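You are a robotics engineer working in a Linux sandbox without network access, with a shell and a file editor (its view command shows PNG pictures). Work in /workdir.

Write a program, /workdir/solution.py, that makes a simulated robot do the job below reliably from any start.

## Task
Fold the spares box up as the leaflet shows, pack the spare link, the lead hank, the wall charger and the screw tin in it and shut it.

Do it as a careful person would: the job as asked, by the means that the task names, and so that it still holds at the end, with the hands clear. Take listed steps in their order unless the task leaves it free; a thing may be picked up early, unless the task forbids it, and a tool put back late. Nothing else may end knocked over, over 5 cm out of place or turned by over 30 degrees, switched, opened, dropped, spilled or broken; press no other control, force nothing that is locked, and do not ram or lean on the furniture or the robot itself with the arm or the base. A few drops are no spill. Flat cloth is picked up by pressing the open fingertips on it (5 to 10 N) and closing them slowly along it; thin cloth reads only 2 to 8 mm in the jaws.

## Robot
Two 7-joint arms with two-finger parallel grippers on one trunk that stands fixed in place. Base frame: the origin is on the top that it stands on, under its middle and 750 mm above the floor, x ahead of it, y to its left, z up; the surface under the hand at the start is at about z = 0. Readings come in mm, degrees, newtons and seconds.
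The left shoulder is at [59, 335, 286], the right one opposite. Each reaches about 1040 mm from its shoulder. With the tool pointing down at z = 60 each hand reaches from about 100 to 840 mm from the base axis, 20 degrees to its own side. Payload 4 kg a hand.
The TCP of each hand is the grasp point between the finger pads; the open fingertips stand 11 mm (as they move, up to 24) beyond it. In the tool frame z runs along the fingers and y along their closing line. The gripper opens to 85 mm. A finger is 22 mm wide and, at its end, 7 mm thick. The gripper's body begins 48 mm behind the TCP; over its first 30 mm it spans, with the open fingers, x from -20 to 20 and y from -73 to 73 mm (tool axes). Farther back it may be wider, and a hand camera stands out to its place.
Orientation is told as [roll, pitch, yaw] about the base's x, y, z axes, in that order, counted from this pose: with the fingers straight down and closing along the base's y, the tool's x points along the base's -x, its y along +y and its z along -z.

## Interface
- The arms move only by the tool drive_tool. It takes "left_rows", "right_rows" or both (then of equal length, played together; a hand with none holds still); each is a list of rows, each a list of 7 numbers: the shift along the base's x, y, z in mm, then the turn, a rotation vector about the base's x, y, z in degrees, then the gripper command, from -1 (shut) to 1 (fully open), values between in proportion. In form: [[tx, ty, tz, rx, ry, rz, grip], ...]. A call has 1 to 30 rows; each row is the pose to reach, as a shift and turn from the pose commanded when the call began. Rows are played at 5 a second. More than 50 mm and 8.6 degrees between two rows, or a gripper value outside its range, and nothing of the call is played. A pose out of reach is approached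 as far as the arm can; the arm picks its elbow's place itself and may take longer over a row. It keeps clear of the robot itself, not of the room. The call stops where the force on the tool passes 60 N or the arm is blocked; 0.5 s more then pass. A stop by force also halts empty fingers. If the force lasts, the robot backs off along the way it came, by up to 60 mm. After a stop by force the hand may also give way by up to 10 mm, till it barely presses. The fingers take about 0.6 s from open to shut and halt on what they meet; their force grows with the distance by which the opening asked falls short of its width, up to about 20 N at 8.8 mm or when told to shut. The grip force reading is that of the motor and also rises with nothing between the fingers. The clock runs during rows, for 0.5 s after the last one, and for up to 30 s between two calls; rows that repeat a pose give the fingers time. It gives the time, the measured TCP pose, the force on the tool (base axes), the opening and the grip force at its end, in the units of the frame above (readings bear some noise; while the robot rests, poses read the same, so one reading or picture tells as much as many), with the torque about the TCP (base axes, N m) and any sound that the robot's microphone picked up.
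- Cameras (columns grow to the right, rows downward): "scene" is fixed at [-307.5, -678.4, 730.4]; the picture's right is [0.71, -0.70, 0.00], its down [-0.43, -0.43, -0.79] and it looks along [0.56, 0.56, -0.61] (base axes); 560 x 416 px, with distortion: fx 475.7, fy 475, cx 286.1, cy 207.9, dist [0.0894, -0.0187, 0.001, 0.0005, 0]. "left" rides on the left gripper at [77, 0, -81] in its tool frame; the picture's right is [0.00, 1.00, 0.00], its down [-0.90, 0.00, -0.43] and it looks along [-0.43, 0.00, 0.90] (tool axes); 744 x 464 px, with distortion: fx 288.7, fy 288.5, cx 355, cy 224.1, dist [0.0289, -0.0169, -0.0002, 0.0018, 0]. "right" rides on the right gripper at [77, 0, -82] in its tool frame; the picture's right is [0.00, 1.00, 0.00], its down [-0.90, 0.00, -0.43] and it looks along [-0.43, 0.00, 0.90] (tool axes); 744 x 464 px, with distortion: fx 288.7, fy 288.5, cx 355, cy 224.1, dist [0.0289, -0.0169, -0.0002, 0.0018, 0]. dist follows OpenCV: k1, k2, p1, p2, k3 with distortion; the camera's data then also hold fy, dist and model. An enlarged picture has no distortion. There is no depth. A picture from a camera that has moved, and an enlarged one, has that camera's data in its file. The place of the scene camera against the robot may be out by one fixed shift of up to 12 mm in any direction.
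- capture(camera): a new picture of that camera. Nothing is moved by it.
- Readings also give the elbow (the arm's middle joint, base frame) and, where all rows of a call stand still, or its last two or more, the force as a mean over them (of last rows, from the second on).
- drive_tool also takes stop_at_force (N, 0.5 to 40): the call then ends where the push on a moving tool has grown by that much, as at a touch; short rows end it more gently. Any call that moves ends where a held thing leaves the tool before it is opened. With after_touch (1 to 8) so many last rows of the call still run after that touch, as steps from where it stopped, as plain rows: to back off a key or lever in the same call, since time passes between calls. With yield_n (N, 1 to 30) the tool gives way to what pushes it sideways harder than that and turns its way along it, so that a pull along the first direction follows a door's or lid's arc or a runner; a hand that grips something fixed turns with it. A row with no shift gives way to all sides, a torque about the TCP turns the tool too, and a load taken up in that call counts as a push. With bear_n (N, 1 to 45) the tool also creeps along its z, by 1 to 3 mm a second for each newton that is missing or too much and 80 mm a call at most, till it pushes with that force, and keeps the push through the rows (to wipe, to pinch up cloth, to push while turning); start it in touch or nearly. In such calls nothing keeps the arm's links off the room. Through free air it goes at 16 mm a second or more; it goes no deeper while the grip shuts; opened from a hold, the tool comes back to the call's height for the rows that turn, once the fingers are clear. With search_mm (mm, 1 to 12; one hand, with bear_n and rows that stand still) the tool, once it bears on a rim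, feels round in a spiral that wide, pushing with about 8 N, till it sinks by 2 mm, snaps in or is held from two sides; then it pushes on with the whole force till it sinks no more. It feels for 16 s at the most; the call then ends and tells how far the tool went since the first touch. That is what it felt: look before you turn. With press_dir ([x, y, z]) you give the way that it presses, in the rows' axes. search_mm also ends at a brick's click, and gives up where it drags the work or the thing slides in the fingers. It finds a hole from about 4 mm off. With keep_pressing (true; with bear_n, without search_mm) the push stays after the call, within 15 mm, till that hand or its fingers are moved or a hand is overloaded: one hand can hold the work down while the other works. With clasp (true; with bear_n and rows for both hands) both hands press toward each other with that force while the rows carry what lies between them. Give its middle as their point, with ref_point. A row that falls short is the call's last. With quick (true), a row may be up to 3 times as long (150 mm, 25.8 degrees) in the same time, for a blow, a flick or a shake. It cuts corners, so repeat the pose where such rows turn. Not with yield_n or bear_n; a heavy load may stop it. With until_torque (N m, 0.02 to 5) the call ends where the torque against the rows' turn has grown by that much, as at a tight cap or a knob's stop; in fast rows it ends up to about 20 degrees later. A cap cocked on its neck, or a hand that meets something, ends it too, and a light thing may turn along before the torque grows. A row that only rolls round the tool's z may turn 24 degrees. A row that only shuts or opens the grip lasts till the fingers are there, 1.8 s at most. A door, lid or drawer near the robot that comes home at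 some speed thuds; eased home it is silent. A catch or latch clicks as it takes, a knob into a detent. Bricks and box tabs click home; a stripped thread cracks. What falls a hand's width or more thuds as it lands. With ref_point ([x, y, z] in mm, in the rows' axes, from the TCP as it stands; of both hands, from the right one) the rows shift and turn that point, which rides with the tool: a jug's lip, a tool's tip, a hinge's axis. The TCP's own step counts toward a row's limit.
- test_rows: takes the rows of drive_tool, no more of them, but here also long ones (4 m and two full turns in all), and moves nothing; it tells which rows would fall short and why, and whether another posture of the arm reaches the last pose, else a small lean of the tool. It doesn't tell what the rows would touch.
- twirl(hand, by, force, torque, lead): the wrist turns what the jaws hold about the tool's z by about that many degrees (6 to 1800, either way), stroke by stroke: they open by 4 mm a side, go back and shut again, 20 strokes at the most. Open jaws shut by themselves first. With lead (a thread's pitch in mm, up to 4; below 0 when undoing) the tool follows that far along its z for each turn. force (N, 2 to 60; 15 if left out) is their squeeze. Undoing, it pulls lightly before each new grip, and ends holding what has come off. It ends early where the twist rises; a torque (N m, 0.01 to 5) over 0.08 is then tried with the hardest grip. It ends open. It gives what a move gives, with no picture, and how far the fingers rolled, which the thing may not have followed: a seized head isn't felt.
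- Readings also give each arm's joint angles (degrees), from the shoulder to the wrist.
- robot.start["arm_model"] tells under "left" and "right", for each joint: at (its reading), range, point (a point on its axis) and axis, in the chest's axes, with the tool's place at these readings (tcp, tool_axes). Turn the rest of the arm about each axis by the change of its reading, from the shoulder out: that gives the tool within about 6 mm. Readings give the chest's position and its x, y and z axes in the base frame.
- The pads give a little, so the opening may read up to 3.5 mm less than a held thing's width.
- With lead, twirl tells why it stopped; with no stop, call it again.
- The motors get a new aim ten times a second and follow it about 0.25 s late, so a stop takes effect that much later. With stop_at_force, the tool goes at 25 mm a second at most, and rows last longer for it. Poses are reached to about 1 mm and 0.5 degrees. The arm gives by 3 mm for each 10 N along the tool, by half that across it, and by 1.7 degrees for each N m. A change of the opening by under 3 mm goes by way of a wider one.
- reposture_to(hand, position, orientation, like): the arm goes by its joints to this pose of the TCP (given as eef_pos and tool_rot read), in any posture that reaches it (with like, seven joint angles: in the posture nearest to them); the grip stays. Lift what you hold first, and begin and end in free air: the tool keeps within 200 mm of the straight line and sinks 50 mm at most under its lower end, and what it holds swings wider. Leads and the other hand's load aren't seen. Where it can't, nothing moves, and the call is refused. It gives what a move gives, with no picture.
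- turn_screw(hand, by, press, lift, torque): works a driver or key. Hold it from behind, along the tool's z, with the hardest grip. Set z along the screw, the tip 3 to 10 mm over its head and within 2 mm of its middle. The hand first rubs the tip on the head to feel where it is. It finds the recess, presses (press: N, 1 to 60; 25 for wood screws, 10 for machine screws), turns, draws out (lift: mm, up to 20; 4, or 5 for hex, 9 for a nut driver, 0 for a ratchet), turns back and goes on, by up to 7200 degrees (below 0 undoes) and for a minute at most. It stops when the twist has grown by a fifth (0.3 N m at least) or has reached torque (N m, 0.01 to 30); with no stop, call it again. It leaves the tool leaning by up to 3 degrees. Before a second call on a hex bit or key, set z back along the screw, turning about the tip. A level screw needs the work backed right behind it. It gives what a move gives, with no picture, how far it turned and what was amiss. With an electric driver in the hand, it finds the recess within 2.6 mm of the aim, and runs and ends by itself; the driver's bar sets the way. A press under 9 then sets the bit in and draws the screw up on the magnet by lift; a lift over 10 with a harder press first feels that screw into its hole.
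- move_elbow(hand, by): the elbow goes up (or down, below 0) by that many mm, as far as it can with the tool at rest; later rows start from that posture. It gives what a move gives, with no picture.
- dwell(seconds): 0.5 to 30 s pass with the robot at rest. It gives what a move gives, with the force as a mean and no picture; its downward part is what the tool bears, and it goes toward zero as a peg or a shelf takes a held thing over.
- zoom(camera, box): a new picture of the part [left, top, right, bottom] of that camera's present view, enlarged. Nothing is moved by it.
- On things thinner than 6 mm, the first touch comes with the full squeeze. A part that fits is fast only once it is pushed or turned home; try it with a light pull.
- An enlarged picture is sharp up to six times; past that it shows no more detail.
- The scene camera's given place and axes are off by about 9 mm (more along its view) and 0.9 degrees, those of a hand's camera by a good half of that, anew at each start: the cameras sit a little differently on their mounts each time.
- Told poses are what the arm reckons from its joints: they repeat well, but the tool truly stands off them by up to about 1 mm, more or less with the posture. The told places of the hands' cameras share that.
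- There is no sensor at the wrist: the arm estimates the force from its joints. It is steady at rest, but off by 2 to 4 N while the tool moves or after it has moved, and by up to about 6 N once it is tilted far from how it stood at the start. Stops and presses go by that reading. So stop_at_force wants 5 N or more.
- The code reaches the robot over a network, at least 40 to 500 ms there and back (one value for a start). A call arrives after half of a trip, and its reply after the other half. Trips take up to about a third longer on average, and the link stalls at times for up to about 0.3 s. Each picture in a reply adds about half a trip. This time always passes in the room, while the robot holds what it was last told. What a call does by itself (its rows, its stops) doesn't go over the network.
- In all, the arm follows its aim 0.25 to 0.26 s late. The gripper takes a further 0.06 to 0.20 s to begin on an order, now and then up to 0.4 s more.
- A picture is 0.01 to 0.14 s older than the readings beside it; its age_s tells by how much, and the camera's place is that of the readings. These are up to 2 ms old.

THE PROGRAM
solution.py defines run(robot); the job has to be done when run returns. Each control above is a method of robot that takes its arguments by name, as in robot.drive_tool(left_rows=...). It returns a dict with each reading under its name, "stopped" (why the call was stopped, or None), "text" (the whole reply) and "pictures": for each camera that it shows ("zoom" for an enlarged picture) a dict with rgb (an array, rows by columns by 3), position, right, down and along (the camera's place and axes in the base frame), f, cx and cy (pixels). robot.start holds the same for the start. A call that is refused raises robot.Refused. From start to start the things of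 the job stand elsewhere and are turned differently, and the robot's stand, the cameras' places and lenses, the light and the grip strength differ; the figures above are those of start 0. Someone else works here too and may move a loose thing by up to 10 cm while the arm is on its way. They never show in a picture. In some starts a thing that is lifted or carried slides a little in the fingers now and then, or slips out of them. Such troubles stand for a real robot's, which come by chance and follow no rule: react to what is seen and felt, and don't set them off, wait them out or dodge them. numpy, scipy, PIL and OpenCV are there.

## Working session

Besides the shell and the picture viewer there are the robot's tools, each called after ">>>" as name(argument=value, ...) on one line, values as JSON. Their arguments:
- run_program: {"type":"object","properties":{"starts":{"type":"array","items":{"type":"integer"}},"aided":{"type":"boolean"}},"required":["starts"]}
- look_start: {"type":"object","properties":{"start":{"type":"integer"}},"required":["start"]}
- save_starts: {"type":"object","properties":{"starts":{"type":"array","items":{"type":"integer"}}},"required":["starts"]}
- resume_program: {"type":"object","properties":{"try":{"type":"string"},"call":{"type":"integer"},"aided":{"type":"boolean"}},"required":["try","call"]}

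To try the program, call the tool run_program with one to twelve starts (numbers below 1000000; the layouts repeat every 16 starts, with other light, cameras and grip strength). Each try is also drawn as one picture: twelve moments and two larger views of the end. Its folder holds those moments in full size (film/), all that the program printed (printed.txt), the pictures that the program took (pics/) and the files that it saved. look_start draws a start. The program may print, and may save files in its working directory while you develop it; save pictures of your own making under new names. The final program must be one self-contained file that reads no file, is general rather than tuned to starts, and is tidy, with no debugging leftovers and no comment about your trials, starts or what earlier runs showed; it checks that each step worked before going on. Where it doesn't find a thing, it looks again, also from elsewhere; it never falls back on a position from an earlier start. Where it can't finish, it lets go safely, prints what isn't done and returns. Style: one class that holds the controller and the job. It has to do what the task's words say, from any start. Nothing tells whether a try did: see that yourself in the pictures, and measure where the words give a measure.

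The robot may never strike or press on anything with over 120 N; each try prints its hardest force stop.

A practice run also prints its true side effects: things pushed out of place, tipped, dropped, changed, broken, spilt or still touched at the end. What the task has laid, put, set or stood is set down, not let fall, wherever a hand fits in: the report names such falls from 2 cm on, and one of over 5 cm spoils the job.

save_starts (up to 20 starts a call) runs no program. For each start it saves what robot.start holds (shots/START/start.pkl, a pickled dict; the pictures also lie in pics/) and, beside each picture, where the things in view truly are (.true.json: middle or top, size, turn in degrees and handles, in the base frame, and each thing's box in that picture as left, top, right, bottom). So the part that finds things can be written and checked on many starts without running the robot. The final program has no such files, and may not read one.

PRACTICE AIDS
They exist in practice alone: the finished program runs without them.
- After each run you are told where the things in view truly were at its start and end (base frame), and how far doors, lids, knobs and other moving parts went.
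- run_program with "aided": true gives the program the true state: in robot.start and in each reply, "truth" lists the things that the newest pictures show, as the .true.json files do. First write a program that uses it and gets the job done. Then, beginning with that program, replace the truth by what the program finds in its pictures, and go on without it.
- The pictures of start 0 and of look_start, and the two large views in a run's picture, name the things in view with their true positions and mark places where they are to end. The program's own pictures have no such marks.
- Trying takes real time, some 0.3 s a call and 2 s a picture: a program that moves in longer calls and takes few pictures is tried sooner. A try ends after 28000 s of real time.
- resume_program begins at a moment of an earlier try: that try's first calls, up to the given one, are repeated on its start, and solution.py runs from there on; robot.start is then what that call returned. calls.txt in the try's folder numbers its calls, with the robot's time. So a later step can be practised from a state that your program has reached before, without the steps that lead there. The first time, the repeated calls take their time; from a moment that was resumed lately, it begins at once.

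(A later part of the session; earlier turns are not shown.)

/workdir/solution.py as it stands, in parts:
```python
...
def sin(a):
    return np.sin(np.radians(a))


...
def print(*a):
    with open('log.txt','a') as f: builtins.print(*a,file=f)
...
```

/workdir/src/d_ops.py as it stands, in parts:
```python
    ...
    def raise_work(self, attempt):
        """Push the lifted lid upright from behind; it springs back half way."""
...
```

```bash
cd /workdir/src; cat d_ops.py
```

```text
    # ------------------------------------------------------------------ the strokes of each fold

    @staticmethod
    def across(crease, out, camera):
        """A maker of poses whose outer pad (or inner one) is x outside a crease and z above the table."""
        out = np.array(out, float)
        yaw = np.degrees(np.arctan2(out[1], out[0])) + 90 * camera

        def at(x, z, opening=60, lean=4.8, pad=1):
            return tip_pose([*(crease + x * out), z], yaw, lean * out, opening, pad * out)
        return at

    @staticmethod
    def prise(at, width, bite, attempt):
        """Strokes that press a pad on a panel's edge and take it up by friction, half way."""
        low = -2 - attempt
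        return [[at(width + 6, z) for z in (9, 3, low, low)] + [at(width + x, low + min(x, 0) / 15) for x in np.linspace(3, -bite, 7)],
                [at((width - bite) * cos(a), (width - 3) * sin(a) + np.interp(a, (0, 20), (low, -0.8)) - bite / 15)
                 for a in (4, 10, 17, 24, 31, 38, 45)]]

    def panel_work(self, creases, out, width, r, most, bite, attempt, spots, outcome):
        """Prise a panel up, get under it and bend it far over, so that it springs back to upright."""
        ways = []
        for (rank, crease), camera in itertools.product(enumerate(creases), (1, -1)):
            at = self.across(crease, out, camera)

            def over(a):
                push = np.interp(a, (most - 25, most), (0, 7))
                return at(r * cos(a) + 1.5 * sin(a), 1.5 + r * sin(a) - 1.5 * cos(a) - push, 46)

            ways.append((rank, [
                *self.prise(at, width, bite + 2 * attempt, attempt),
                [at(0.8 * width, 0.45 * width), at(width + 4, 8), at(width + 5, 3, 46), at(width + 5, 2, 46)],
                [at(width * cos(a) - 2, max(2, width * sin(a) - 11), 46) for a in range(20, 81, 10)] + [at(1.5, r - 2, 46)],
                [*map(over, np.linspace(100, most - 28, 4)), *[over(most - a) for a in (20, 13, 6, 0, 0, 0)]],
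                [*map(over, np.linspace(most - 15, 90, 5)), at(12, r, 46), at(14, r + 22, 46)]]))
        return Work(ways, holds_at(spots), outcome)

    def side_work(self, name, attempt=0):
        side = SIGN[name]
        return self.panel_work([(u, side * SIDE) for u in (45, 20, -20, -45)], (0, side), WALL, 33, 168, 14, attempt,
                               [(u, -side * 50, CARD) for u in (-20, 0, 20)],
                               {f'{name} side': 82, f'{name} front ear': -37, f'{name} back ear': -37})

    def wing_work(self, name, attempt):
        side = SIGN[name]
        return self.panel_work([(u, side * WING) for u in (176, 160)], (0, side), WING_WIDTH, 21, 102, 15, attempt,
                               [(u, -side * 50, CARD) for u in (165, 185)], {f'{name} lid wing': 46})

    def flap_work(self, attempt):
        return self.panel_work([(END + WALL + LID, v) for v in (30, -30, 50, -50)], (1, 0), FLAP_WIDTH, 22.5, 175, 24, attempt,
                               [(160, v, CARD) for v in (-50, -25, 0, 25, 50)], {'lid flap': 90})

    def ear_work(self, side, end):
        """Sweep an ear round, right up to the side, so that it springs back to square.

        The pad starts low and rises as it goes: else the side tips in and the ear digs into the card."""
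        most = 160 if end > 0 else 152
        start = self.angles[ear_name(side, end)] - 16
        keys = np.array([(-62, 25, 41, 8), (-30, 28, 22, 8), (0, 40, 1, 9), (30, 39, -15, 14), (60, 28, -27, 20), (90, 13, -32, 24)])
        ways = []
        for tilt, yaw in itertools.product(((0, 3), (0, -3), (0, -8), (9, -6), (-9, -6), (14, -9), (-14, -9)), (0, 180)):
            def at(along, out, z, opening):
                return tip_pose([end * (EAR + along), side * (99 + out), z], yaw, (tilt[0], side * tilt[1]), opening, (0, side))

            def pad(a):
                return at(*[np.interp(a, keys[:, 0], keys[:, k]) for k in (1, 2, 3)], 36)

            def shut(a):
                return at(35 * cos(a), 1 - 35 * sin(a), 24, 0)

            ways.append((0.4 * abs(tilt[0]) - 0.5 * tilt[1], [
                [*map(pad, np.linspace(start, 90, 11)), *map(shut, (68, 68, *np.linspace(80, most, 6)))],
                [*map(shut, range(most, 34, -20))]]))
        return Work(ways, holds_at([(u, -side * v, CARD) for u in (0, 25, -25) for v in (45, 62)]), {ear_name(side, end): 86})

    def front_work(self, strokes, places, outcome):
        ways = [(0, strokes(self.across((-END, side * v), (-1, 0), camera)))
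                for v, side, camera in itertools.product(places, (1, -1), (1, -1))]
        return Work(ways, holds_at([(u, v, CARD) for u in (0, 18) for v in (0, -25, 25, -55, 55)]), outcome)

    def curl_work(self, attempt):
        """Fold the inner wall flat onto the front wall, so that it springs back to a right angle.

        Pushing along the inner wall as it rises makes its own crease give way, not the wall top's."""
        def strokes(at):
            return [self.prise(at, FRONT_WIDTH, 16, attempt)[0],
                    [at(x, z, 60, lean) for x, z, lean in ((63.5, 1, 4.5), (63, 3.5, 3), (62.5, 6.5, 0))],
                    [at(x, z, 60, lean) for x, z, lean in ((61.5, 9, -3), (60, 12, -6))],
                    [at(x, z, 60, lean) for x, z, lean in ((58, 15, -9), (55.5, 18, -12))],
                    [at(x, z, 60, lean) for x, z, lean in ((53, 21, -14), (50, 23.5, -14))],
                    [at(x, z, 60, lean) for x, z, lean in ((46, 26, -14), (42, 27, -14))],
                    [at(x, z, 60, lean) for x, z, lean in ((58, 24, -7), (74, 16, 0), (82, 10, 0))],
                    [at(*p, 60, 0) for p in ((72, 10), (66, 13), (61, 18), (56, 24), (51, 27))],
                    [at(*p, 60, 0) for p in ((46, 28), (40, 27), (34, 25))],
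                    [at(*p, 60, 0) for p in ((29, 22), (25, 18), (22, 13))],
                    [at(*p, 60, 0) for p in ((20, 9), (19, 6))],
                    [at(*p, 60, 0) for p in ((21, 15), (28, 30), (42, 34), (56, 34))]]
        return self.front_work(strokes, (32, 22, 10), {'front wall': 0, 'wall top': 3, 'inner wall': 80})

    def roll_work(self, attempt):
        """Raise the front wall, roll the inner wall over the ears and pinch the two together."""
        width = WALL + 6 * cos(self.angles['wall top'])

        def strokes(at):
            return [[at(width + 10, 20, 68), at(width + 10, 5, 68), *self.prise(at, width, 11, attempt)[0][3:]],
                    self.prise(at, width, 11, attempt)[1],
                    [at(x, z, 60, lean) for x, z, lean in ((20, 28, 7), (15, 31, 9), (11, 34, 12), (8, 37, 15), (5, 39, 18),
                                                           (3, 41, 20), (1, 42, 22), (-1, 42.5, 23))],
                    [at(-1, 42.5, opening, 23) for opening in (55, 50, 45, 40, 36, 32, 29, 29, 29)],
                    [at(*p) for p in ((0, 40, 29, 21), (1, 37, 29, 18), (2, 34, 29, 14), (2, 32, 29, 9))],
                    [at(*p) for p in ((2, 30, 29, 4), (2, 27, 29, 0), (2, 24, 29, 0), (2, 21, 29, 0))],
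                    [at(*p, 0) for p in ((2, 18, 26), (2, 15, 23), (2, 13, 19), (2, 12, 16))],
                    [at(2, 12, 12, 0), at(1, 12, 8, 0)],
                    [at(-4.5, 12, 0, 0)] * 3]
        presses = [tip_pose([-END, side * v, RIM], yaw, (0, side * lean))
                   for side, v, yaw, lean in itertools.product((1, -1), (50, 70, 80), range(0, 360, 90), (0, 7, 14, -7))]
        return self.front_work(strokes, (45, 34, 56), TRAY)._replace(presses=np.array(presses))

    def press_tabs(self, hand, press):
        """While one hand pinches the front wall, the other presses on its top till the tabs click."""
        for _ in range(3):
            if self.state[hand + '_gripper_width'] > 13:
                self.go(hand, [self.aim[hand]] * 6)
        if not 4 < self.state[hand + '_gripper_width'] < 22:
            raise Trouble('the inner wall has not rolled over')
        presser = OTHER[hand]
        u, v = from_base(self.measured(hand), self.box)
        press = placed(presser, changed(press, x=u + 2), self.box)
        self.travel(presser, changed(press, z=press[2] + 12))
        self.heard = ''
        self.go(presser, [changed(press, z=press[2] + dz) for dz in (4, 0, -4, -8)])
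        pinch = self.aim[hand]
        for force in (42, 48, 51, 51, 51):
            if self.heard.count('click') < 2:
                self.bear(presser, force)
                self.go(hand, [changed(pinch, opening=self.state[hand + '_gripper_width'] + 3)] * 2)
                self.go(hand, [pinch, pinch, changed(pinch, z=pinch[2] - 4)])
        if self.heard.count('click') < 2:
            raise Trouble('the tabs have not clicked')
        top = placed(hand, tip_pose([u, v, RIM], pinch[3] - self.box[2]), self.box)
        self.go(hand, [changed(pinch, opening=24)] * 2 + [changed(top, z=top[2] + 10, opening=w) for w in (24, 0, 0)])
        self.go(hand, [changed(top, z=top[2] + dz) for dz in (3, -2, -6, -9, -9, 0, 10)])

    @staticmethod
    def on_lid(slope, wall, along=LID, inward=-CARD / 2):
        """A point of the lid, as its distance beyond the back crease and its height."""
        return spin((WALL, 0), wall) + spin((along, inward), slope) + (0, CARD / 2)

    def lift_work(self, attempt):
        """Pinch the flap and swing the lid up, so that the back wall's crease is the first to give way."""
        start, bent = self.angles['back wall'], self.angles['lid']
        ways = []
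        for v, camera in itertools.product((30, -30, 55, -55), (1, -1)):
            at = self.across((END, v), (1, 0), camera)

            def held(wall, opening=0, above=0):
                return at(*self.on_lid(wall + bent, wall, LID + 1, 11 + above), opening, max(-wall - bent, -36), 0)

            ways.append((0, [[held(start, 30, 30), held(start, 30), held(start, 14), *[held(start)] * 3],
                             [held(wall) for wall in np.linspace(start, 68 + 8 * attempt, 16)],
                             [held(wall) for wall in range(62, 25, -6)],
                             [held(26, 20), held(26, 36), held(26, 36, 30)]]))
        return Work(ways, holds_at([(-END + 2, v, RIM) for v in (80, -80, 55, -55)]), {'back wall': 22, 'lid': 2})

    def raise_work(self, attempt):
        """Push the lifted lid upright from behind; it springs back half way."""
        start, bent = self.angles['back wall'], self.angles['lid']
        ways = []
        for v in (0, 30, -30):
            def at(wall, behind=0):
                x, z = self.on_lid(wall + bent, wall)
                return tip_pose([END + x + FINGER / 2 + behind, v, max(z - 36, 6)], 0)

            ways.append((abs(v) / 4, [[at(start, 14), *map(at, np.linspace(start, 90, 16))], [*map(at, range(82, 41, -8)), at(42, 6)]]))
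        return Work(ways, holds_at([(-END + 2, v, RIM) for v in (80, -80, 55, -55)]), {'back wall': 37, 'lid': 2})

    def tuck_work(self):
        """Push the lid up and over, then bring it down with both hands, each with a finger outside a wing.

        The wings spring outward against the sides, and that is what holds the lid down."""
        bent = self.angles['lid']
        start = self.angles['back wall'] + bent

        def at(side, slope, squeeze=0, behind=0, above=0):
            wall = min(slope - bent, 90)
            x, z = self.on_lid(slope, wall, 87) if slope > 90 else self.on_lid(slope, wall) - (0, np.interp(slope, (30, 90), (50, 36)))
            along, inward = np.array([[cos(slope), 0, sin(slope)], [-sin(slope), 0, cos(slope)]])
            reach = np.interp(slope, (70, 120, 152, 168), (0, 1, 1, 0))
            jaw = reach * (16 * along + (13.5 + 3 * squeeze) * inward) + [0, side * (60 - 19 * squeeze), 0]   # from pad to pad
            opening = 63.5 - 16.5 * squeeze
            tilt = np.interp(slope, (70, 120, 130, 148), (0, 22, 22, 13))
            across = side * jaw / np.linalg.norm(jaw)
            wide = np.cross(across, [-sin(tilt), 0, -cos(tilt)])
            axes = np.column_stack([wide, across, np.cross(wide, across)])
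            axes /= np.linalg.norm(axes, axis=0)
            ahead, back = np.array([[edge, -side * opening / 2, tip_length(opening)] for edge in (11, -11)]) @ axes.T
            tcp = [END + x + behind, side * 47, max(z, 4) + above] - ahead - inward * max((back - ahead) @ inward, 0)
            return np.array([*tcp, *yaw_and_lean(axes), opening])

        ways = [(0, [[at(side, start, behind=12), *[at(side, slope) for slope in np.linspace(start, 130, 22)]]]) for side in (1, -1)]
        together = {hand: [[at(side, 130, behind=6, above=6), at(side, 130)],
                           [at(side, 130, squeeze) for squeeze in (0.2, 0.4, 0.6, 0.8, 1, 1, 1)],
                           [at(side, slope, 1) for slope in range(132, 153, 2)],
                           [at(side, 152, squeeze) for squeeze in (0.8, 0.6, 0.4, 0.2, 0, 0)],
                           [at(side, slope) for slope in (155, 158, 161, 164, 164)],
                           [at(side, 164, above=above) for above in (2, 4, 7, 10, 14, 18, 24, 40)]] for hand, side in SIGN.items()}
        swept = [(END + x, v, z, 0) for slope in range(90, 135, 7) for width in (0, 26) for v in np.linspace(-85, 85, 18)
                 for x, z in [self.on_lid(slope, 90, *spin((width, 0), self.angles['lid flap']) + (LID, 0))]]
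        holds = [tip_pose([-END - 1.5, v, RIM], 0, (-6, 0)) for v in (60, -60, 76, -76)]
        return Work(ways, np.array(holds), {**SHUT, 'lid': 72}, [swept], together=together)

    def join_in(self, holder, strokes):
        """The hand that held the box down goes to the lid, and both make their strokes together."""
        first = placed(holder, strokes[holder][0], self.box)
        self.let_go(holder)
        self.go(holder, [changed(self.aim[holder], z=self.height), changed(first[0], z=self.height), *first])
        for k in range(1, len(strokes[holder])):
            if self.drive({hand: placed(hand, strokes[hand][k], self.box) for hand in HANDS}, stop_at_force=25):
                raise Trouble('the wings have met the sides')

    def close_work(self):
        """Press the lid home. The flap slides down the fingers that hold the front wall, and so gets behind it."""
        start = self.angles['back wall'] + self.angles['lid']
        ways = []
        for v, yaw in itertools.product((50, -50, 30, -30), (0, 180)):
            def at(slope, above=0, wall=90):
                x, z = self.on_lid(slope, wall, 74)
                return tip_pose([END + x - FINGER / 2, v, z + above], yaw)

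            ways.append((0.05 * (50 - abs(v)), [
                [at(min(start, 170), 14), *map(at, np.linspace(min(start, 170), 173, 9))],
                [*map(at, (175, 177, 179)), *[at(180, -push, 93) for push in (1, 2.5, 2.5, 2.5)]],
                [at(180, above, 93) for above in (-1, 1, 3, 6, 20)]]))
        holds = [tip_pose([-END, v, RIM], 0) for v in (60, -60, 72, -72)]
        return Work(ways, np.array(holds), SHUT, None, alone=2)
```

```bash
cd /workdir/src; cat e_things.py f_look.py g_job.py
```

```text
    # ------------------------------------------------------------------ carrying the things

    def plan_carry(self, name, goals):
        """The best (hand, poses, width) to take a thing to one of the goals (x, y, angle, z), or None."""
        length, width, height = THINGS[name][0]
        start = self.things[name]
        others = [self.box_balls(20), *[thing_balls(other, pose) for other, pose in self.things.items() if other != name]]
        near, tall = [*others, self.box_balls(0)], self.box_balls(CARRY_Z - 2)
        if length == width:
            grips = [(0, a, width) for a in range(0, 360, 30)]
        elif length < 60:
            grips = [(0, a, length if a % 180 else width) for a in range(0, 360, 90)]
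        else:
            grips = [(u, a, width) for a in (0, 180) for u in (0, 14, -14)]
        leans = itertools.product((0, 10, 20, 27, 34, 41, 48, 55, -10, -20, -27, -34, -41, -48, -55), (0, 7, 14, 21, -7, -14, -21))
        options = []
        for hand, (u, a, span), lean in itertools.product(HANDS, grips, leans):
            rise = span / 2 * abs(sin(lean[1]))     # of the upper fingertip over the middle
            z = max(height / 4, 4 + rise) + 0.1 * abs(lean[0])
            if z + rise > height - 5:
                continue
            grip = tip_pose([u, 0, z], a, spin(lean, a), span)
            take = placed(hand, grip, start)
            way_in = [changed(take, opening=span + 16, z=z) for z in (take[2], TRAVEL_Z)]
            body = hand_balls(way_in[0])[0]
            room = min(self.room(hand, way_in).min(), (body[:, 2] - body[:, 3])[body[:, 3] > 12].min())
            room = min(room, self.clearance(hand, way_in, near)) if room > -4 else room
            cost = 0.3 * abs(lean[0]) + 0.7 * abs(lean[1]) + 0.3 * abs(u) + 0.01 * np.linalg.norm(self.home(hand)[:2] - take[:2])
            cost += 0.3 * (span - width) + 12 * sum(hand == other and np.abs(take - pose)[3:6].max() < 13 for other, pose in self.shunned)
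            if room > -4:
                options.append((2 * min(room, 12) - cost, cost, room, hand, grip, take, span, a))
        best, top = None, -np.inf
        for bound, cost, room, hand, grip, take, span, a in sorted(options, key=lambda option: -option[0]):
            if bound <= top:
                break
            room = min(room, *[from_pole(hand, changed(take, z=z)) - 12 for z in (take[2], TRAVEL_Z)])
            for goal, flip in itertools.product(goals if room > -4 else (), (0, 180)):
                if bound <= top:
                    break
                end = np.array([*goal[:2], goal[2] + flip - (a if length == width else 0)])
                put = placed(hand, grip, end) + [0, 0, goal[3] - 1, 0, 0, 0, 0]
                up, over = (changed(pose, z=take[2] + CARRY_Z) for pose in (take, put))
                beside = to_base([from_base(put, self.box)[0], np.sign(from_base(take, self.box)[1]) * 165], self.box)
                ways = [[up, over]] + [[up, changed(pose, x=beside[0], y=beside[1]), over] for pose in (over, up)]
                for way in ways:
                    path = in_steps(up, way, 25)
                    for pose in path:       # the lean turns with the hand, so that the thing stays level
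                        pose[4:6] = spin(take[4:6], pose[3] - take[3])
                    load = np.vstack([thing_balls(name, (*pose[:2], start[2] + pose[3] - take[3]), CARRY_Z) for pose in path])
                    least = min(room, self.clearance(hand, [*path, put], [tall]), gaps(load, tall),
                                self.clearance(hand, [changed(put, opening=span + 10)], others) + 6,
                                self.free_room(load))
                    score = 2 * min(least, 12) - cost - 0.01 * abs(put[3] - take[3]) - 0.5 * (len(way) - 2)
                    if least > -4 and score > top:
                        best, top = (hand, np.array([take, *path, put]), span), score
        return best

    def carry(self, name, goals):
        """Take a thing and set it down at one of the goals, or else where it can be taken anew."""
        if name not in self.things:
            raise Trouble(f'the {name} is not to be seen')
        for _ in range(4):
            plan = self.plan_carry(name, goals) or self.plan_carry(name, self.free_spots(name, [self.box]))
            if plan is None:
                raise Trouble(f'no hand can carry the {name}')
            hand, path, span = plan
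            self.shunned.append((hand, path[0].copy()))
            self.make_way(hand, path)
            self.travel(hand, changed(path[0], z=120, opening=span + 16))
            before, pose = self.things[name], seek_thing([self.view(hand)], name, self.things[name][:2], (110, 110))
            if pose is not None and np.linalg.norm(pose[:2] - before[:2]) < 3.5 and abs(wrap(pose[2] - before[2], 180)) < 5:
                break
            self.shunned.pop()
            if pose is None:
                raise Trouble(f'the {name} is no longer where it was seen')
            self.things[name] = pose
        else:
            raise Trouble(f'the {name} does not stay where it was seen')
        take = changed(path[0], opening=span + 16)
        self.go(hand, [changed(take, z=take[2] + 26)])
        if self.go(hand, [take], stop_at_force=15):
            raise Trouble(f'a finger has met something beside the {name}')
        path[:, 6] = 0
        self.go(hand, [path[0]] * 4)
        held = self.state[hand + '_gripper_width']
        if not 0.6 * span < held < span + 6:
            self.go(hand, [take] * 3)
            raise Trouble(f'the hand has missed the {name}')
        self.load = hand
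        self.go(hand, path[1:-1], 25, carrying=True)
        if abs(self.state[hand + '_gripper_width'] - held) > 6:
            raise Slipped(f'the {name} has slipped')
        self.go(hand, [changed(path[-1], z=path[-1, 2] + 24)], carrying=True)
        self.set_down(hand, path[-1, 2])
        self.shunned = []
        self.go_home(hand)

    def set_down(self, hand, z):
        """Lower what the hand holds until it stands, then let go of it."""
        self.go(hand, [changed(self.aim[hand], z=z)], carrying=True, stop_at_force=10)
        self.load = None
        self.go(hand, [changed(self.aim[hand], opening=min(self.state[hand + '_gripper_width'] + 11, 85))] * 3)

    def card_zone(self, boxes):
        """Balls along the outline of the card at these poses, as high as the things' middles."""
        points = np.vstack([to_base(self.footprint(), box) for box in boxes])
        return np.column_stack([points, np.full((len(points), 2), (10, 0))])

    def free_spots(self, name, boxes):
        """Places on the table for a thing, nearest first, that leave room for the box at these poses."""
        taken = np.vstack([self.card_zone([*boxes, self.box]), *[thing_balls(*item) for item in self.things.items()]])
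        spots = []
        for spot in itertools.product(range(150, int(self.edge_x) - 70, 25), range(-300, 301, 15), (0, 90), [0]):
            body = thing_balls(name, spot)
            if gaps(body, taken) > 35 and np.abs(body[:, 1] - boxes[-1][1]).min() > 200 and self.box_room(body[:, :2], np.zeros(3)) > 60:
                spots.append(spot)
        return sorted(spots, key=lambda spot: np.linalg.norm(self.things[name][:2] - spot[:2]))[:16]

    def clear_table(self, boxes, balls=None):
        """Lay aside what the box would meet at these poses, or the fingers. True if there was any."""
        now, then = (self.card_zone(poses) for poses in ([self.box], boxes))
        for name, pose in self.things.items():
            body = thing_balls(name, pose)
            in_the_way = gaps(body, then) < min(3, gaps(body, now) - 1) or (balls is not None and gaps(body, balls) < 0)
            if in_the_way and name not in self.packed and self.plan_carry(name, spots := self.free_spots(name, boxes)):
                self.carry(name, spots)
                return True
        return False

    # ------------------------------------------------------------------ looking

    def to_view(self, hand, picture):
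        if hand not in self.tints:
            self.tints[hand] = table_tint(picture['rgb'])
        at_home = np.abs(self.aim[hand] - self.home(hand)).max() < 2
        return remounted(make_view(hand, picture, self.tints[hand]), self.mounts[hand] + at_home * self.home_errors[hand])

    def view(self, hand):
        return self.to_view(hand, self.robot.capture(camera=hand)['pictures'][hand])

    def views_from(self, place):
        for hand in HANDS:
            self.travel(hand, self.home(hand, place))
        return [self.view(hand) for hand in HANDS]

    def box_view(self, view):
        """A view enlarged round the box."""
        raised_lid = [(END, side * SIDE, WALL + LID) for side in (1, -1) if 'lid' in self.loose]
        pixels = project(view, to_base(np.vstack([*panels(self.angles), *panels({**self.angles, **self.hoped}), *raised_lid]), self.box))
        part = np.clip([pixels.min(0) - 20, pixels.max(0) + 20], 0, view.white.shape[::-1])
        return self.to_view(view.hand, self.robot.zoom(camera=view.hand, box=part.astype(int).ravel().tolist())['pictures']['zoom'])

    def survey(self):
        """Find the blank, the end of the table and the leaflet, and learn how the cameras sit."""
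        farthest = max(self.aim[hand][0] for hand in HANDS)
        for hand in HANDS:
            self.go(hand, [changed(self.aim[hand], z=max(self.aim[hand][2], HOME[2]))])
        self.go_home()
        views = []
        for place in LOOKOUTS:
            views += self.views_from(place)
            box, _, errors = fit_card(views, seek_box(views, self.angles, range(-180, 180, 4)), self.angles, (16, 12, 8, 5, 3), shift=5)
            if len(views) > 2 and card_score([remounted(view, errors[view.hand]) for view in views], box, self.angles).mean() > 0.4:
                break
        else:
            raise Trouble('the flat blank is not to be seen')
        self.box = box
        self.see_room(views, farthest)
        self.calibrate()
        self.see_room([remounted(view, self.mounts[view.hand]) for view in views], farthest)

    def see_room(self, views, farthest):
        """A wall stands at the table's end, unless a hand has been beyond it."""
        self.edge_x = seek_edge(views[:2], self.box)
        self.wall_x = self.edge_x + 14 if self.edge_x > farthest else np.inf
        self.leaflet = seek_leaflet(views, self.box, self.edge_x)

    def calibrate(self):
        """Close views of the blank from three sides tell its pose and the errors of the cameras' mounts.
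        What is left of the errors at the waiting places is told by a view of it from there."""
        views = []
        for hand, yaw in itertools.product(HANDS, (0, 120, 240)):
            poses = np.array([(x, self.box[1] + y, 190, SIGN[hand] * yaw, 0, 0, 0) for y in (0, 30, -30, 60, -60) for x in (200, 230, 170)])
            rooms = np.minimum(self.room(hand, poses), 20)
            if rooms.max() > 5:
                self.make_way(hand, [poses[rooms.argmax()]])
                self.travel(hand, poses[rooms.argmax()])
                views.append(self.view(hand))
        self.box, _, self.mounts = fit_card(views, self.box, self.angles, (24, 16, 12, 8, 8, 5, 5, 3, 3), shift=5)
        self.go_home()
        views = [self.box_view(view) for view in self.views_from(HOME)]
        self.home_errors = fit_card(views, self.box, self.angles, (12, 8, 5, 3, 3), slip=0, shift=3)[2]

    def see(self):
        """Look at the box and at the things that are not packed, unless nothing has moved since the last look."""
        self.go_home()
        if self.state is not self.seen:
            views = self.views_from(HOME)
            self.see_box(views)
            self.see_things(views)
            self.go_home()
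            self.seen = self.state

    def see_box(self, views):
        """Seek the box where it was, then all over the table, then from elsewhere."""
        box, angles, fit = read_box([self.box_view(view) for view in views], self.box, self.angles, self.hoped, self.loose)
        for place in LOOKOUTS:
            if fit < 0.45:
                views = self.views_from(place)
                rough = seek_box(views, self.angles, self.box[2] + np.arange(-180, 180, 4))
                other = read_box(views, rough, self.angles, self.hoped, self.loose)
                box, angles, fit = other if other[2] > fit + 0.1 else (box, angles, fit)
        if fit < 0.25:
            raise Trouble('the box is not to be seen')
        self.box, self.angles, self.hoped = box, angles, {}

    def see_things(self, views):
        """Seek the things that are not packed; those that do not show are sought from elsewhere."""
        self.things = {name: self.things[name] for name in self.packed}
        for place in LOOKOUTS:
            missing = [name for name in THINGS if name not in self.things]
            views = self.views_from(place) if missing and place is not HOME else views
            found = {name: seek_thing(views, name, *WORK_AREA) for name in missing}
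            self.things.update({name: pose for name, pose in found.items() if pose is not None})

    def check_box(self, hand):
        """With a hand over the box, make sure that it still lies where it was seen."""
        if card_score([self.view(hand)], self.box, self.angles, reach=12).mean() < 0.22:
            raise Trouble('the box has moved')

    # ------------------------------------------------------------------ the job

    def back_off(self):
        """After trouble: put down what is held, free the fingers and take both hands away."""
        widths = {hand: self.state[hand + '_gripper_width'] for hand in HANDS}
        if self.load and widths[self.load] > 1:
            try:
                self.set_down(self.load, 10)
            except Slipped:
                pass
        for hand in sorted(HANDS, key=widths.get, reverse=True):    # a hand that holds the box down leaves last
            if self.aim[hand][2] < self.height + 40 and widths[hand] > 1:
                on_card = not self.load and self.box is not None and outside(self.aim[hand], self.box, (400, 2 * SIDE + 40)) < 0
                self.go(hand, [changed(self.measured(hand), opening=min(widths[hand] + (36 if on_card else 11), 85))] * 4)
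            if self.aim[hand][2] < self.height + 40:
                self.go(hand, [changed(self.aim[hand], z=max(self.aim[hand][2] + 30, self.height))])
        self.load = None
        self.go_home()

    def until(self, what, done, act, tries=5):
        """Look, and act until the look shows that the step is done."""
        troubled = False
        for attempt in range(tries + 1):
            try:
                if troubled:
                    self.back_off()
                troubled = False
                self.see()
                if done():
                    return
                if attempt < tries:
                    act(attempt)
            except Trouble as trouble:
                print(f'While trying to {what}: {trouble}.')
                troubled = True
        raise Trouble(f'could not {what}')

    def stage(self, x, facing=0):
        """The box pose to start from when a place for some work is sought."""
        y = 35.0
        if self.leaflet is not None and self.leaflet[0] > 0:
            near = np.abs(self.leaflet[1]) - LEAFLET[1] / 2
            y = -np.sign(self.leaflet[1]) * max(y, 180 - near)
        return np.array([min(x, self.wall_x - 274), y, facing], float)

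    def fold(self, name, least, work, wanted):
        """Work on a crease until it stays bent by an angle."""
        def act(attempt):
            for side in SIDES if name == 'front wall' else ():      # the sides must stand square for the roll
                self.move_box(self.box, [side])
                self.see()
            self.perform(work(attempt), wanted)

        self.until(f'fold the {name}', lambda: self.angles[name] + (name == 'inner wall') * self.angles['wall top'] >= least, act)

    def fold_tray(self):
        self.see()
        wanted = self.stage(222, 0 if abs(wrap(self.box[2])) < 90 else 180)
        order = sorted(SIDES, key=lambda name: not self.cast(self.choices(self.side_work(name)), self.box, 2))
        for name in order:
            self.fold(f'{name} side', 74, lambda attempt: self.side_work(name, attempt), wanted)
        for name in order[::-1]:
            self.fold(f'{name} back ear', 80, lambda _: self.ear_work(SIGN[name], 1), wanted)
            self.fold(f'{name} front ear', 55, lambda _: self.ear_work(SIGN[name], -1), wanted)
        self.fold('inner wall', 55, self.curl_work, wanted)
        self.fold('front wall', 84, self.roll_work, wanted)
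        self.angles.update(TRAY)
        self.loose.clear()

    def fold_lid(self):
        wanted = self.stage(min(160, self.edge_x - 208))
        for name in SIDES:
            self.fold(f'{name} lid wing', 35, lambda attempt: self.wing_work(name, attempt), wanted)
        self.fold('lid flap', 60, self.flap_work, wanted)

    def pack(self):
        for name in THINGS:
            self.until(f'pack the {name}', lambda: name in self.things and self.fits(name, self.things[name], 0),
                       lambda _: self.carry(name, self.places_in_box(name)), 8)
            self.packed.append(name)

    def fits(self, name, pose, margin):
        """Whether a thing at this pose lies in the tray, clear of its walls and of what is packed."""
        balls = thing_balls(name, pose)
        inside = (np.abs(from_base(balls, self.box) - (2, 0)) + balls[:, 3:] < (END - 2 - margin, SIDE - margin)).all()
        return inside and all(gaps(balls, thing_balls(other, self.things[other])) > margin - 8 for other in self.packed)

    def places_in_box(self, name):
        """A thing's own place in the box or, if something has come to lie there, the nearest free ones."""
        own = THINGS[name][1]
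        places = sorted(itertools.product(range(-34, 40, 8), range(-70, 71, 10), (0, 90)), key=lambda place: np.hypot(*np.subtract(place, own)[:2]))
        goals = [(*to_base(place[:2], self.box), self.box[2] + place[2], CARD) for place in (own, *places)]
        return goals[:1] if self.fits(name, goals[0], 4) else [goal for goal in goals if self.fits(name, goal, 9)][:12]

    def shut(self):
        def slope():
            return self.angles['back wall'] + self.angles['lid']

        def act(_):
            if slope() > 140:
                self.perform(self.close_work(), self.stage(215))
                self.state = self.robot.dwell(seconds=8)      # a lid that will not stay down rises meanwhile
            else:
                self.perform(self.tuck_work(), self.stage(215))

        self.fold('back wall', 12, self.lift_work, self.stage(175))
        self.height = TRAVEL_Z + 65
        self.fold('back wall', 29, self.raise_work, self.stage(165))
        self.until('shut the lid', lambda: self.angles['back wall'] > 83 and slope() > 176, act, 8)

    def do(self):
        """Do the whole job, or let go and tell what is left."""
        steps = [('find the box', self.survey), ('fold the tray', self.fold_tray), ("fold the lid's wings and flap", self.fold_lid),
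                 ('pack the things', self.pack), ('shut the box', self.shut)]
        try:
            while steps:
                steps[0][1]()
                steps.pop(0)
            print('The box is folded, packed and shut.')
        except Trouble as trouble:
            print(f'Giving up: {trouble}. Not done: {", ".join(step for step, _ in steps)}.')
            with contextlib.suppress(Trouble):
                self.back_off()


def run(robot):
    BoxJob(robot).do()
```

```bash
cd /workdir/src; cat [a-y]_*.py > ../solution.py; cd ..; python3 -m pyflakes solution.py; grep -n "least_squares" solution.py; wc solution.py; grep -n -i "truth\|open(\|pickle\|start 0\|trial\|debug" solution.py; awk '{ if (length($0) > 150) print FILENAME": "FNR": "length($0) }' solution.py
python3 - <<'E'
import ast,re
src=open('/workdir/solution.py').read()
t=ast.parse(src)
names=[n.name for n in ast.walk(t) if isinstance(n,(ast.FunctionDef,ast.ClassDef))]
names+=[x.id for n in t.body if isinstance(n,ast.Assign) for tt in n.targets for x in ast.walk(tt) if isinstance(x,ast.Name)]
for n in sorted(set(names)):
    c=len(re.findall(r'\b'+n+r'\b',src))
    if c<2: print('unused',n)
for a in sorted(set(re.findall(r'self\.(\w+)',src))):
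    c=len(re.findall(r'self\.'+a+r'\b',src))
    if c<2 and a not in names: print('attr once',a)
E
```

```text
14:from scipy.optimize import least_squares
 1645 11613 90723 solution.py
solution.py: 891: 154
unused __init__
python3.13: No module named pyflakes
```

```bash
cd /workdir/src; sed -i '/^from scipy.optimize import least_squares$/d' a_head.py; grep -n "least_squares" *.py ../fake.py | head; cat [a-y]_*.py > ../solution.py; cd ..; sed -n 890p solution.py
python3 - <<'E'
import ast,re,builtins,symtable
src=open('/workdir/solution.py').read()
t=ast.parse(src)
# unused imports
for n in t.body:
    if isinstance(n,(ast.Import,ast.ImportFrom)):
        for a in n.names:
            nm=a.asname or a.name
            if len(re.findall(r'\b'+nm+r'\b',src))<2: print('unused import',nm)
# unused locals / args
for f in ast.walk(t):
    if isinstance(f,ast.FunctionDef):
        st=[x.id for x in ast.walk(f) if isinstance(x,ast.Name) and isinstance(x.ctx,ast.Store)]+[a.arg for a in f.args.args]
        ld={x.id for x in ast.walk(f) if isinstance(x,ast.Name) and isinstance(x.ctx,ast.Load)}
        u=[s for s in set(st) if s not in ld and s not in('_','self')]
        if u: print(f.name,u)
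# undefined globals
top=symtable.symtable(src,'s','exec')
g={s.get_name() for s in top.get_symbols() if s.is_assigned() or s.is_imported() or s.is_namespace()}|set(dir(builtins))
def walk(tb):
    for s in tb.get_symbols():
        if s.is_global() and s.get_name() not in g: print('undefined',tb.get_name(),s.get_name())
    for c in tb.get_children(): walk(c)
walk(top)
E
grep -n "pole\|post" solution.py
```

```text
                    pick = np.argmax(np.minimum(rooms, 14) - 0.3 * np.abs(presses[:, 5]) - 3 * np.abs(sin(presses[:, 3])) - 0.01 * np.abs(pressing[:, 3]))
raise_work ['attempt']
215:def posture(hand, pose):
252:def from_pole(hand, pose):
253:    """How far the upper arm and the forearm stay from the stand's pole."""
254:    heading, slope = posture(hand, pose)[:2]
261:    """How far points lie from the robot's stand: its foot, bracket and leaning pole, and the arms' bases."""
785:            joints = [self.state[hand + '_joint angles']] + [posture(hand, pose) for pose in poses[1:]]
815:            self.state = self.robot.reposture_to(hand=hand, position=pose[:3].tolist(), orientation=orientation.tolist(),
816:                                                 like=posture(hand, pose).tolist())
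1030:        """Box poses on the way to the goal. A long swing is made first, away from the post."""
1323:            room = min(room, *[from_pole(hand, changed(take, z=z)) - 12 for z in (take[2], TRAVEL_Z)])
```

```bash
cd /workdir/src; python3 - <<'E'
import re
def sub(f,a,b):
    s=open(f).read(); assert s.count(a)==1,(f,a,s.count(a)); open(f,'w').write(s.replace(a,b))
sub('c_ctl.py',"""                    pick = np.argmax(np.minimum(rooms, 14) - 0.3 * np.abs(presses[:, 5]) - 3 * np.abs(sin(presses[:, 3])) - 0.01 * np.abs(pressing[:, 3]))
""","""                    awkward = 0.3 * np.abs(presses[:, 5]) + 3 * np.abs(sin(presses[:, 3])) + 0.01 * np.abs(pressing[:, 3])
                    pick = np.argmax(np.minimum(rooms, 14) - awkward)
""")
sub('c_ctl.py','away from the post.',"away from the robot's stand.")
sub('d_ops.py','def raise_work(self, attempt):','def raise_work(self, _):')
E
cat [a-y]_*.py > ../solution.py; cd ..; python3 -c "import solution; print('ok')"; cp -r src src_bak11; cp solution.py final_v1.py
```

```text
ok
```

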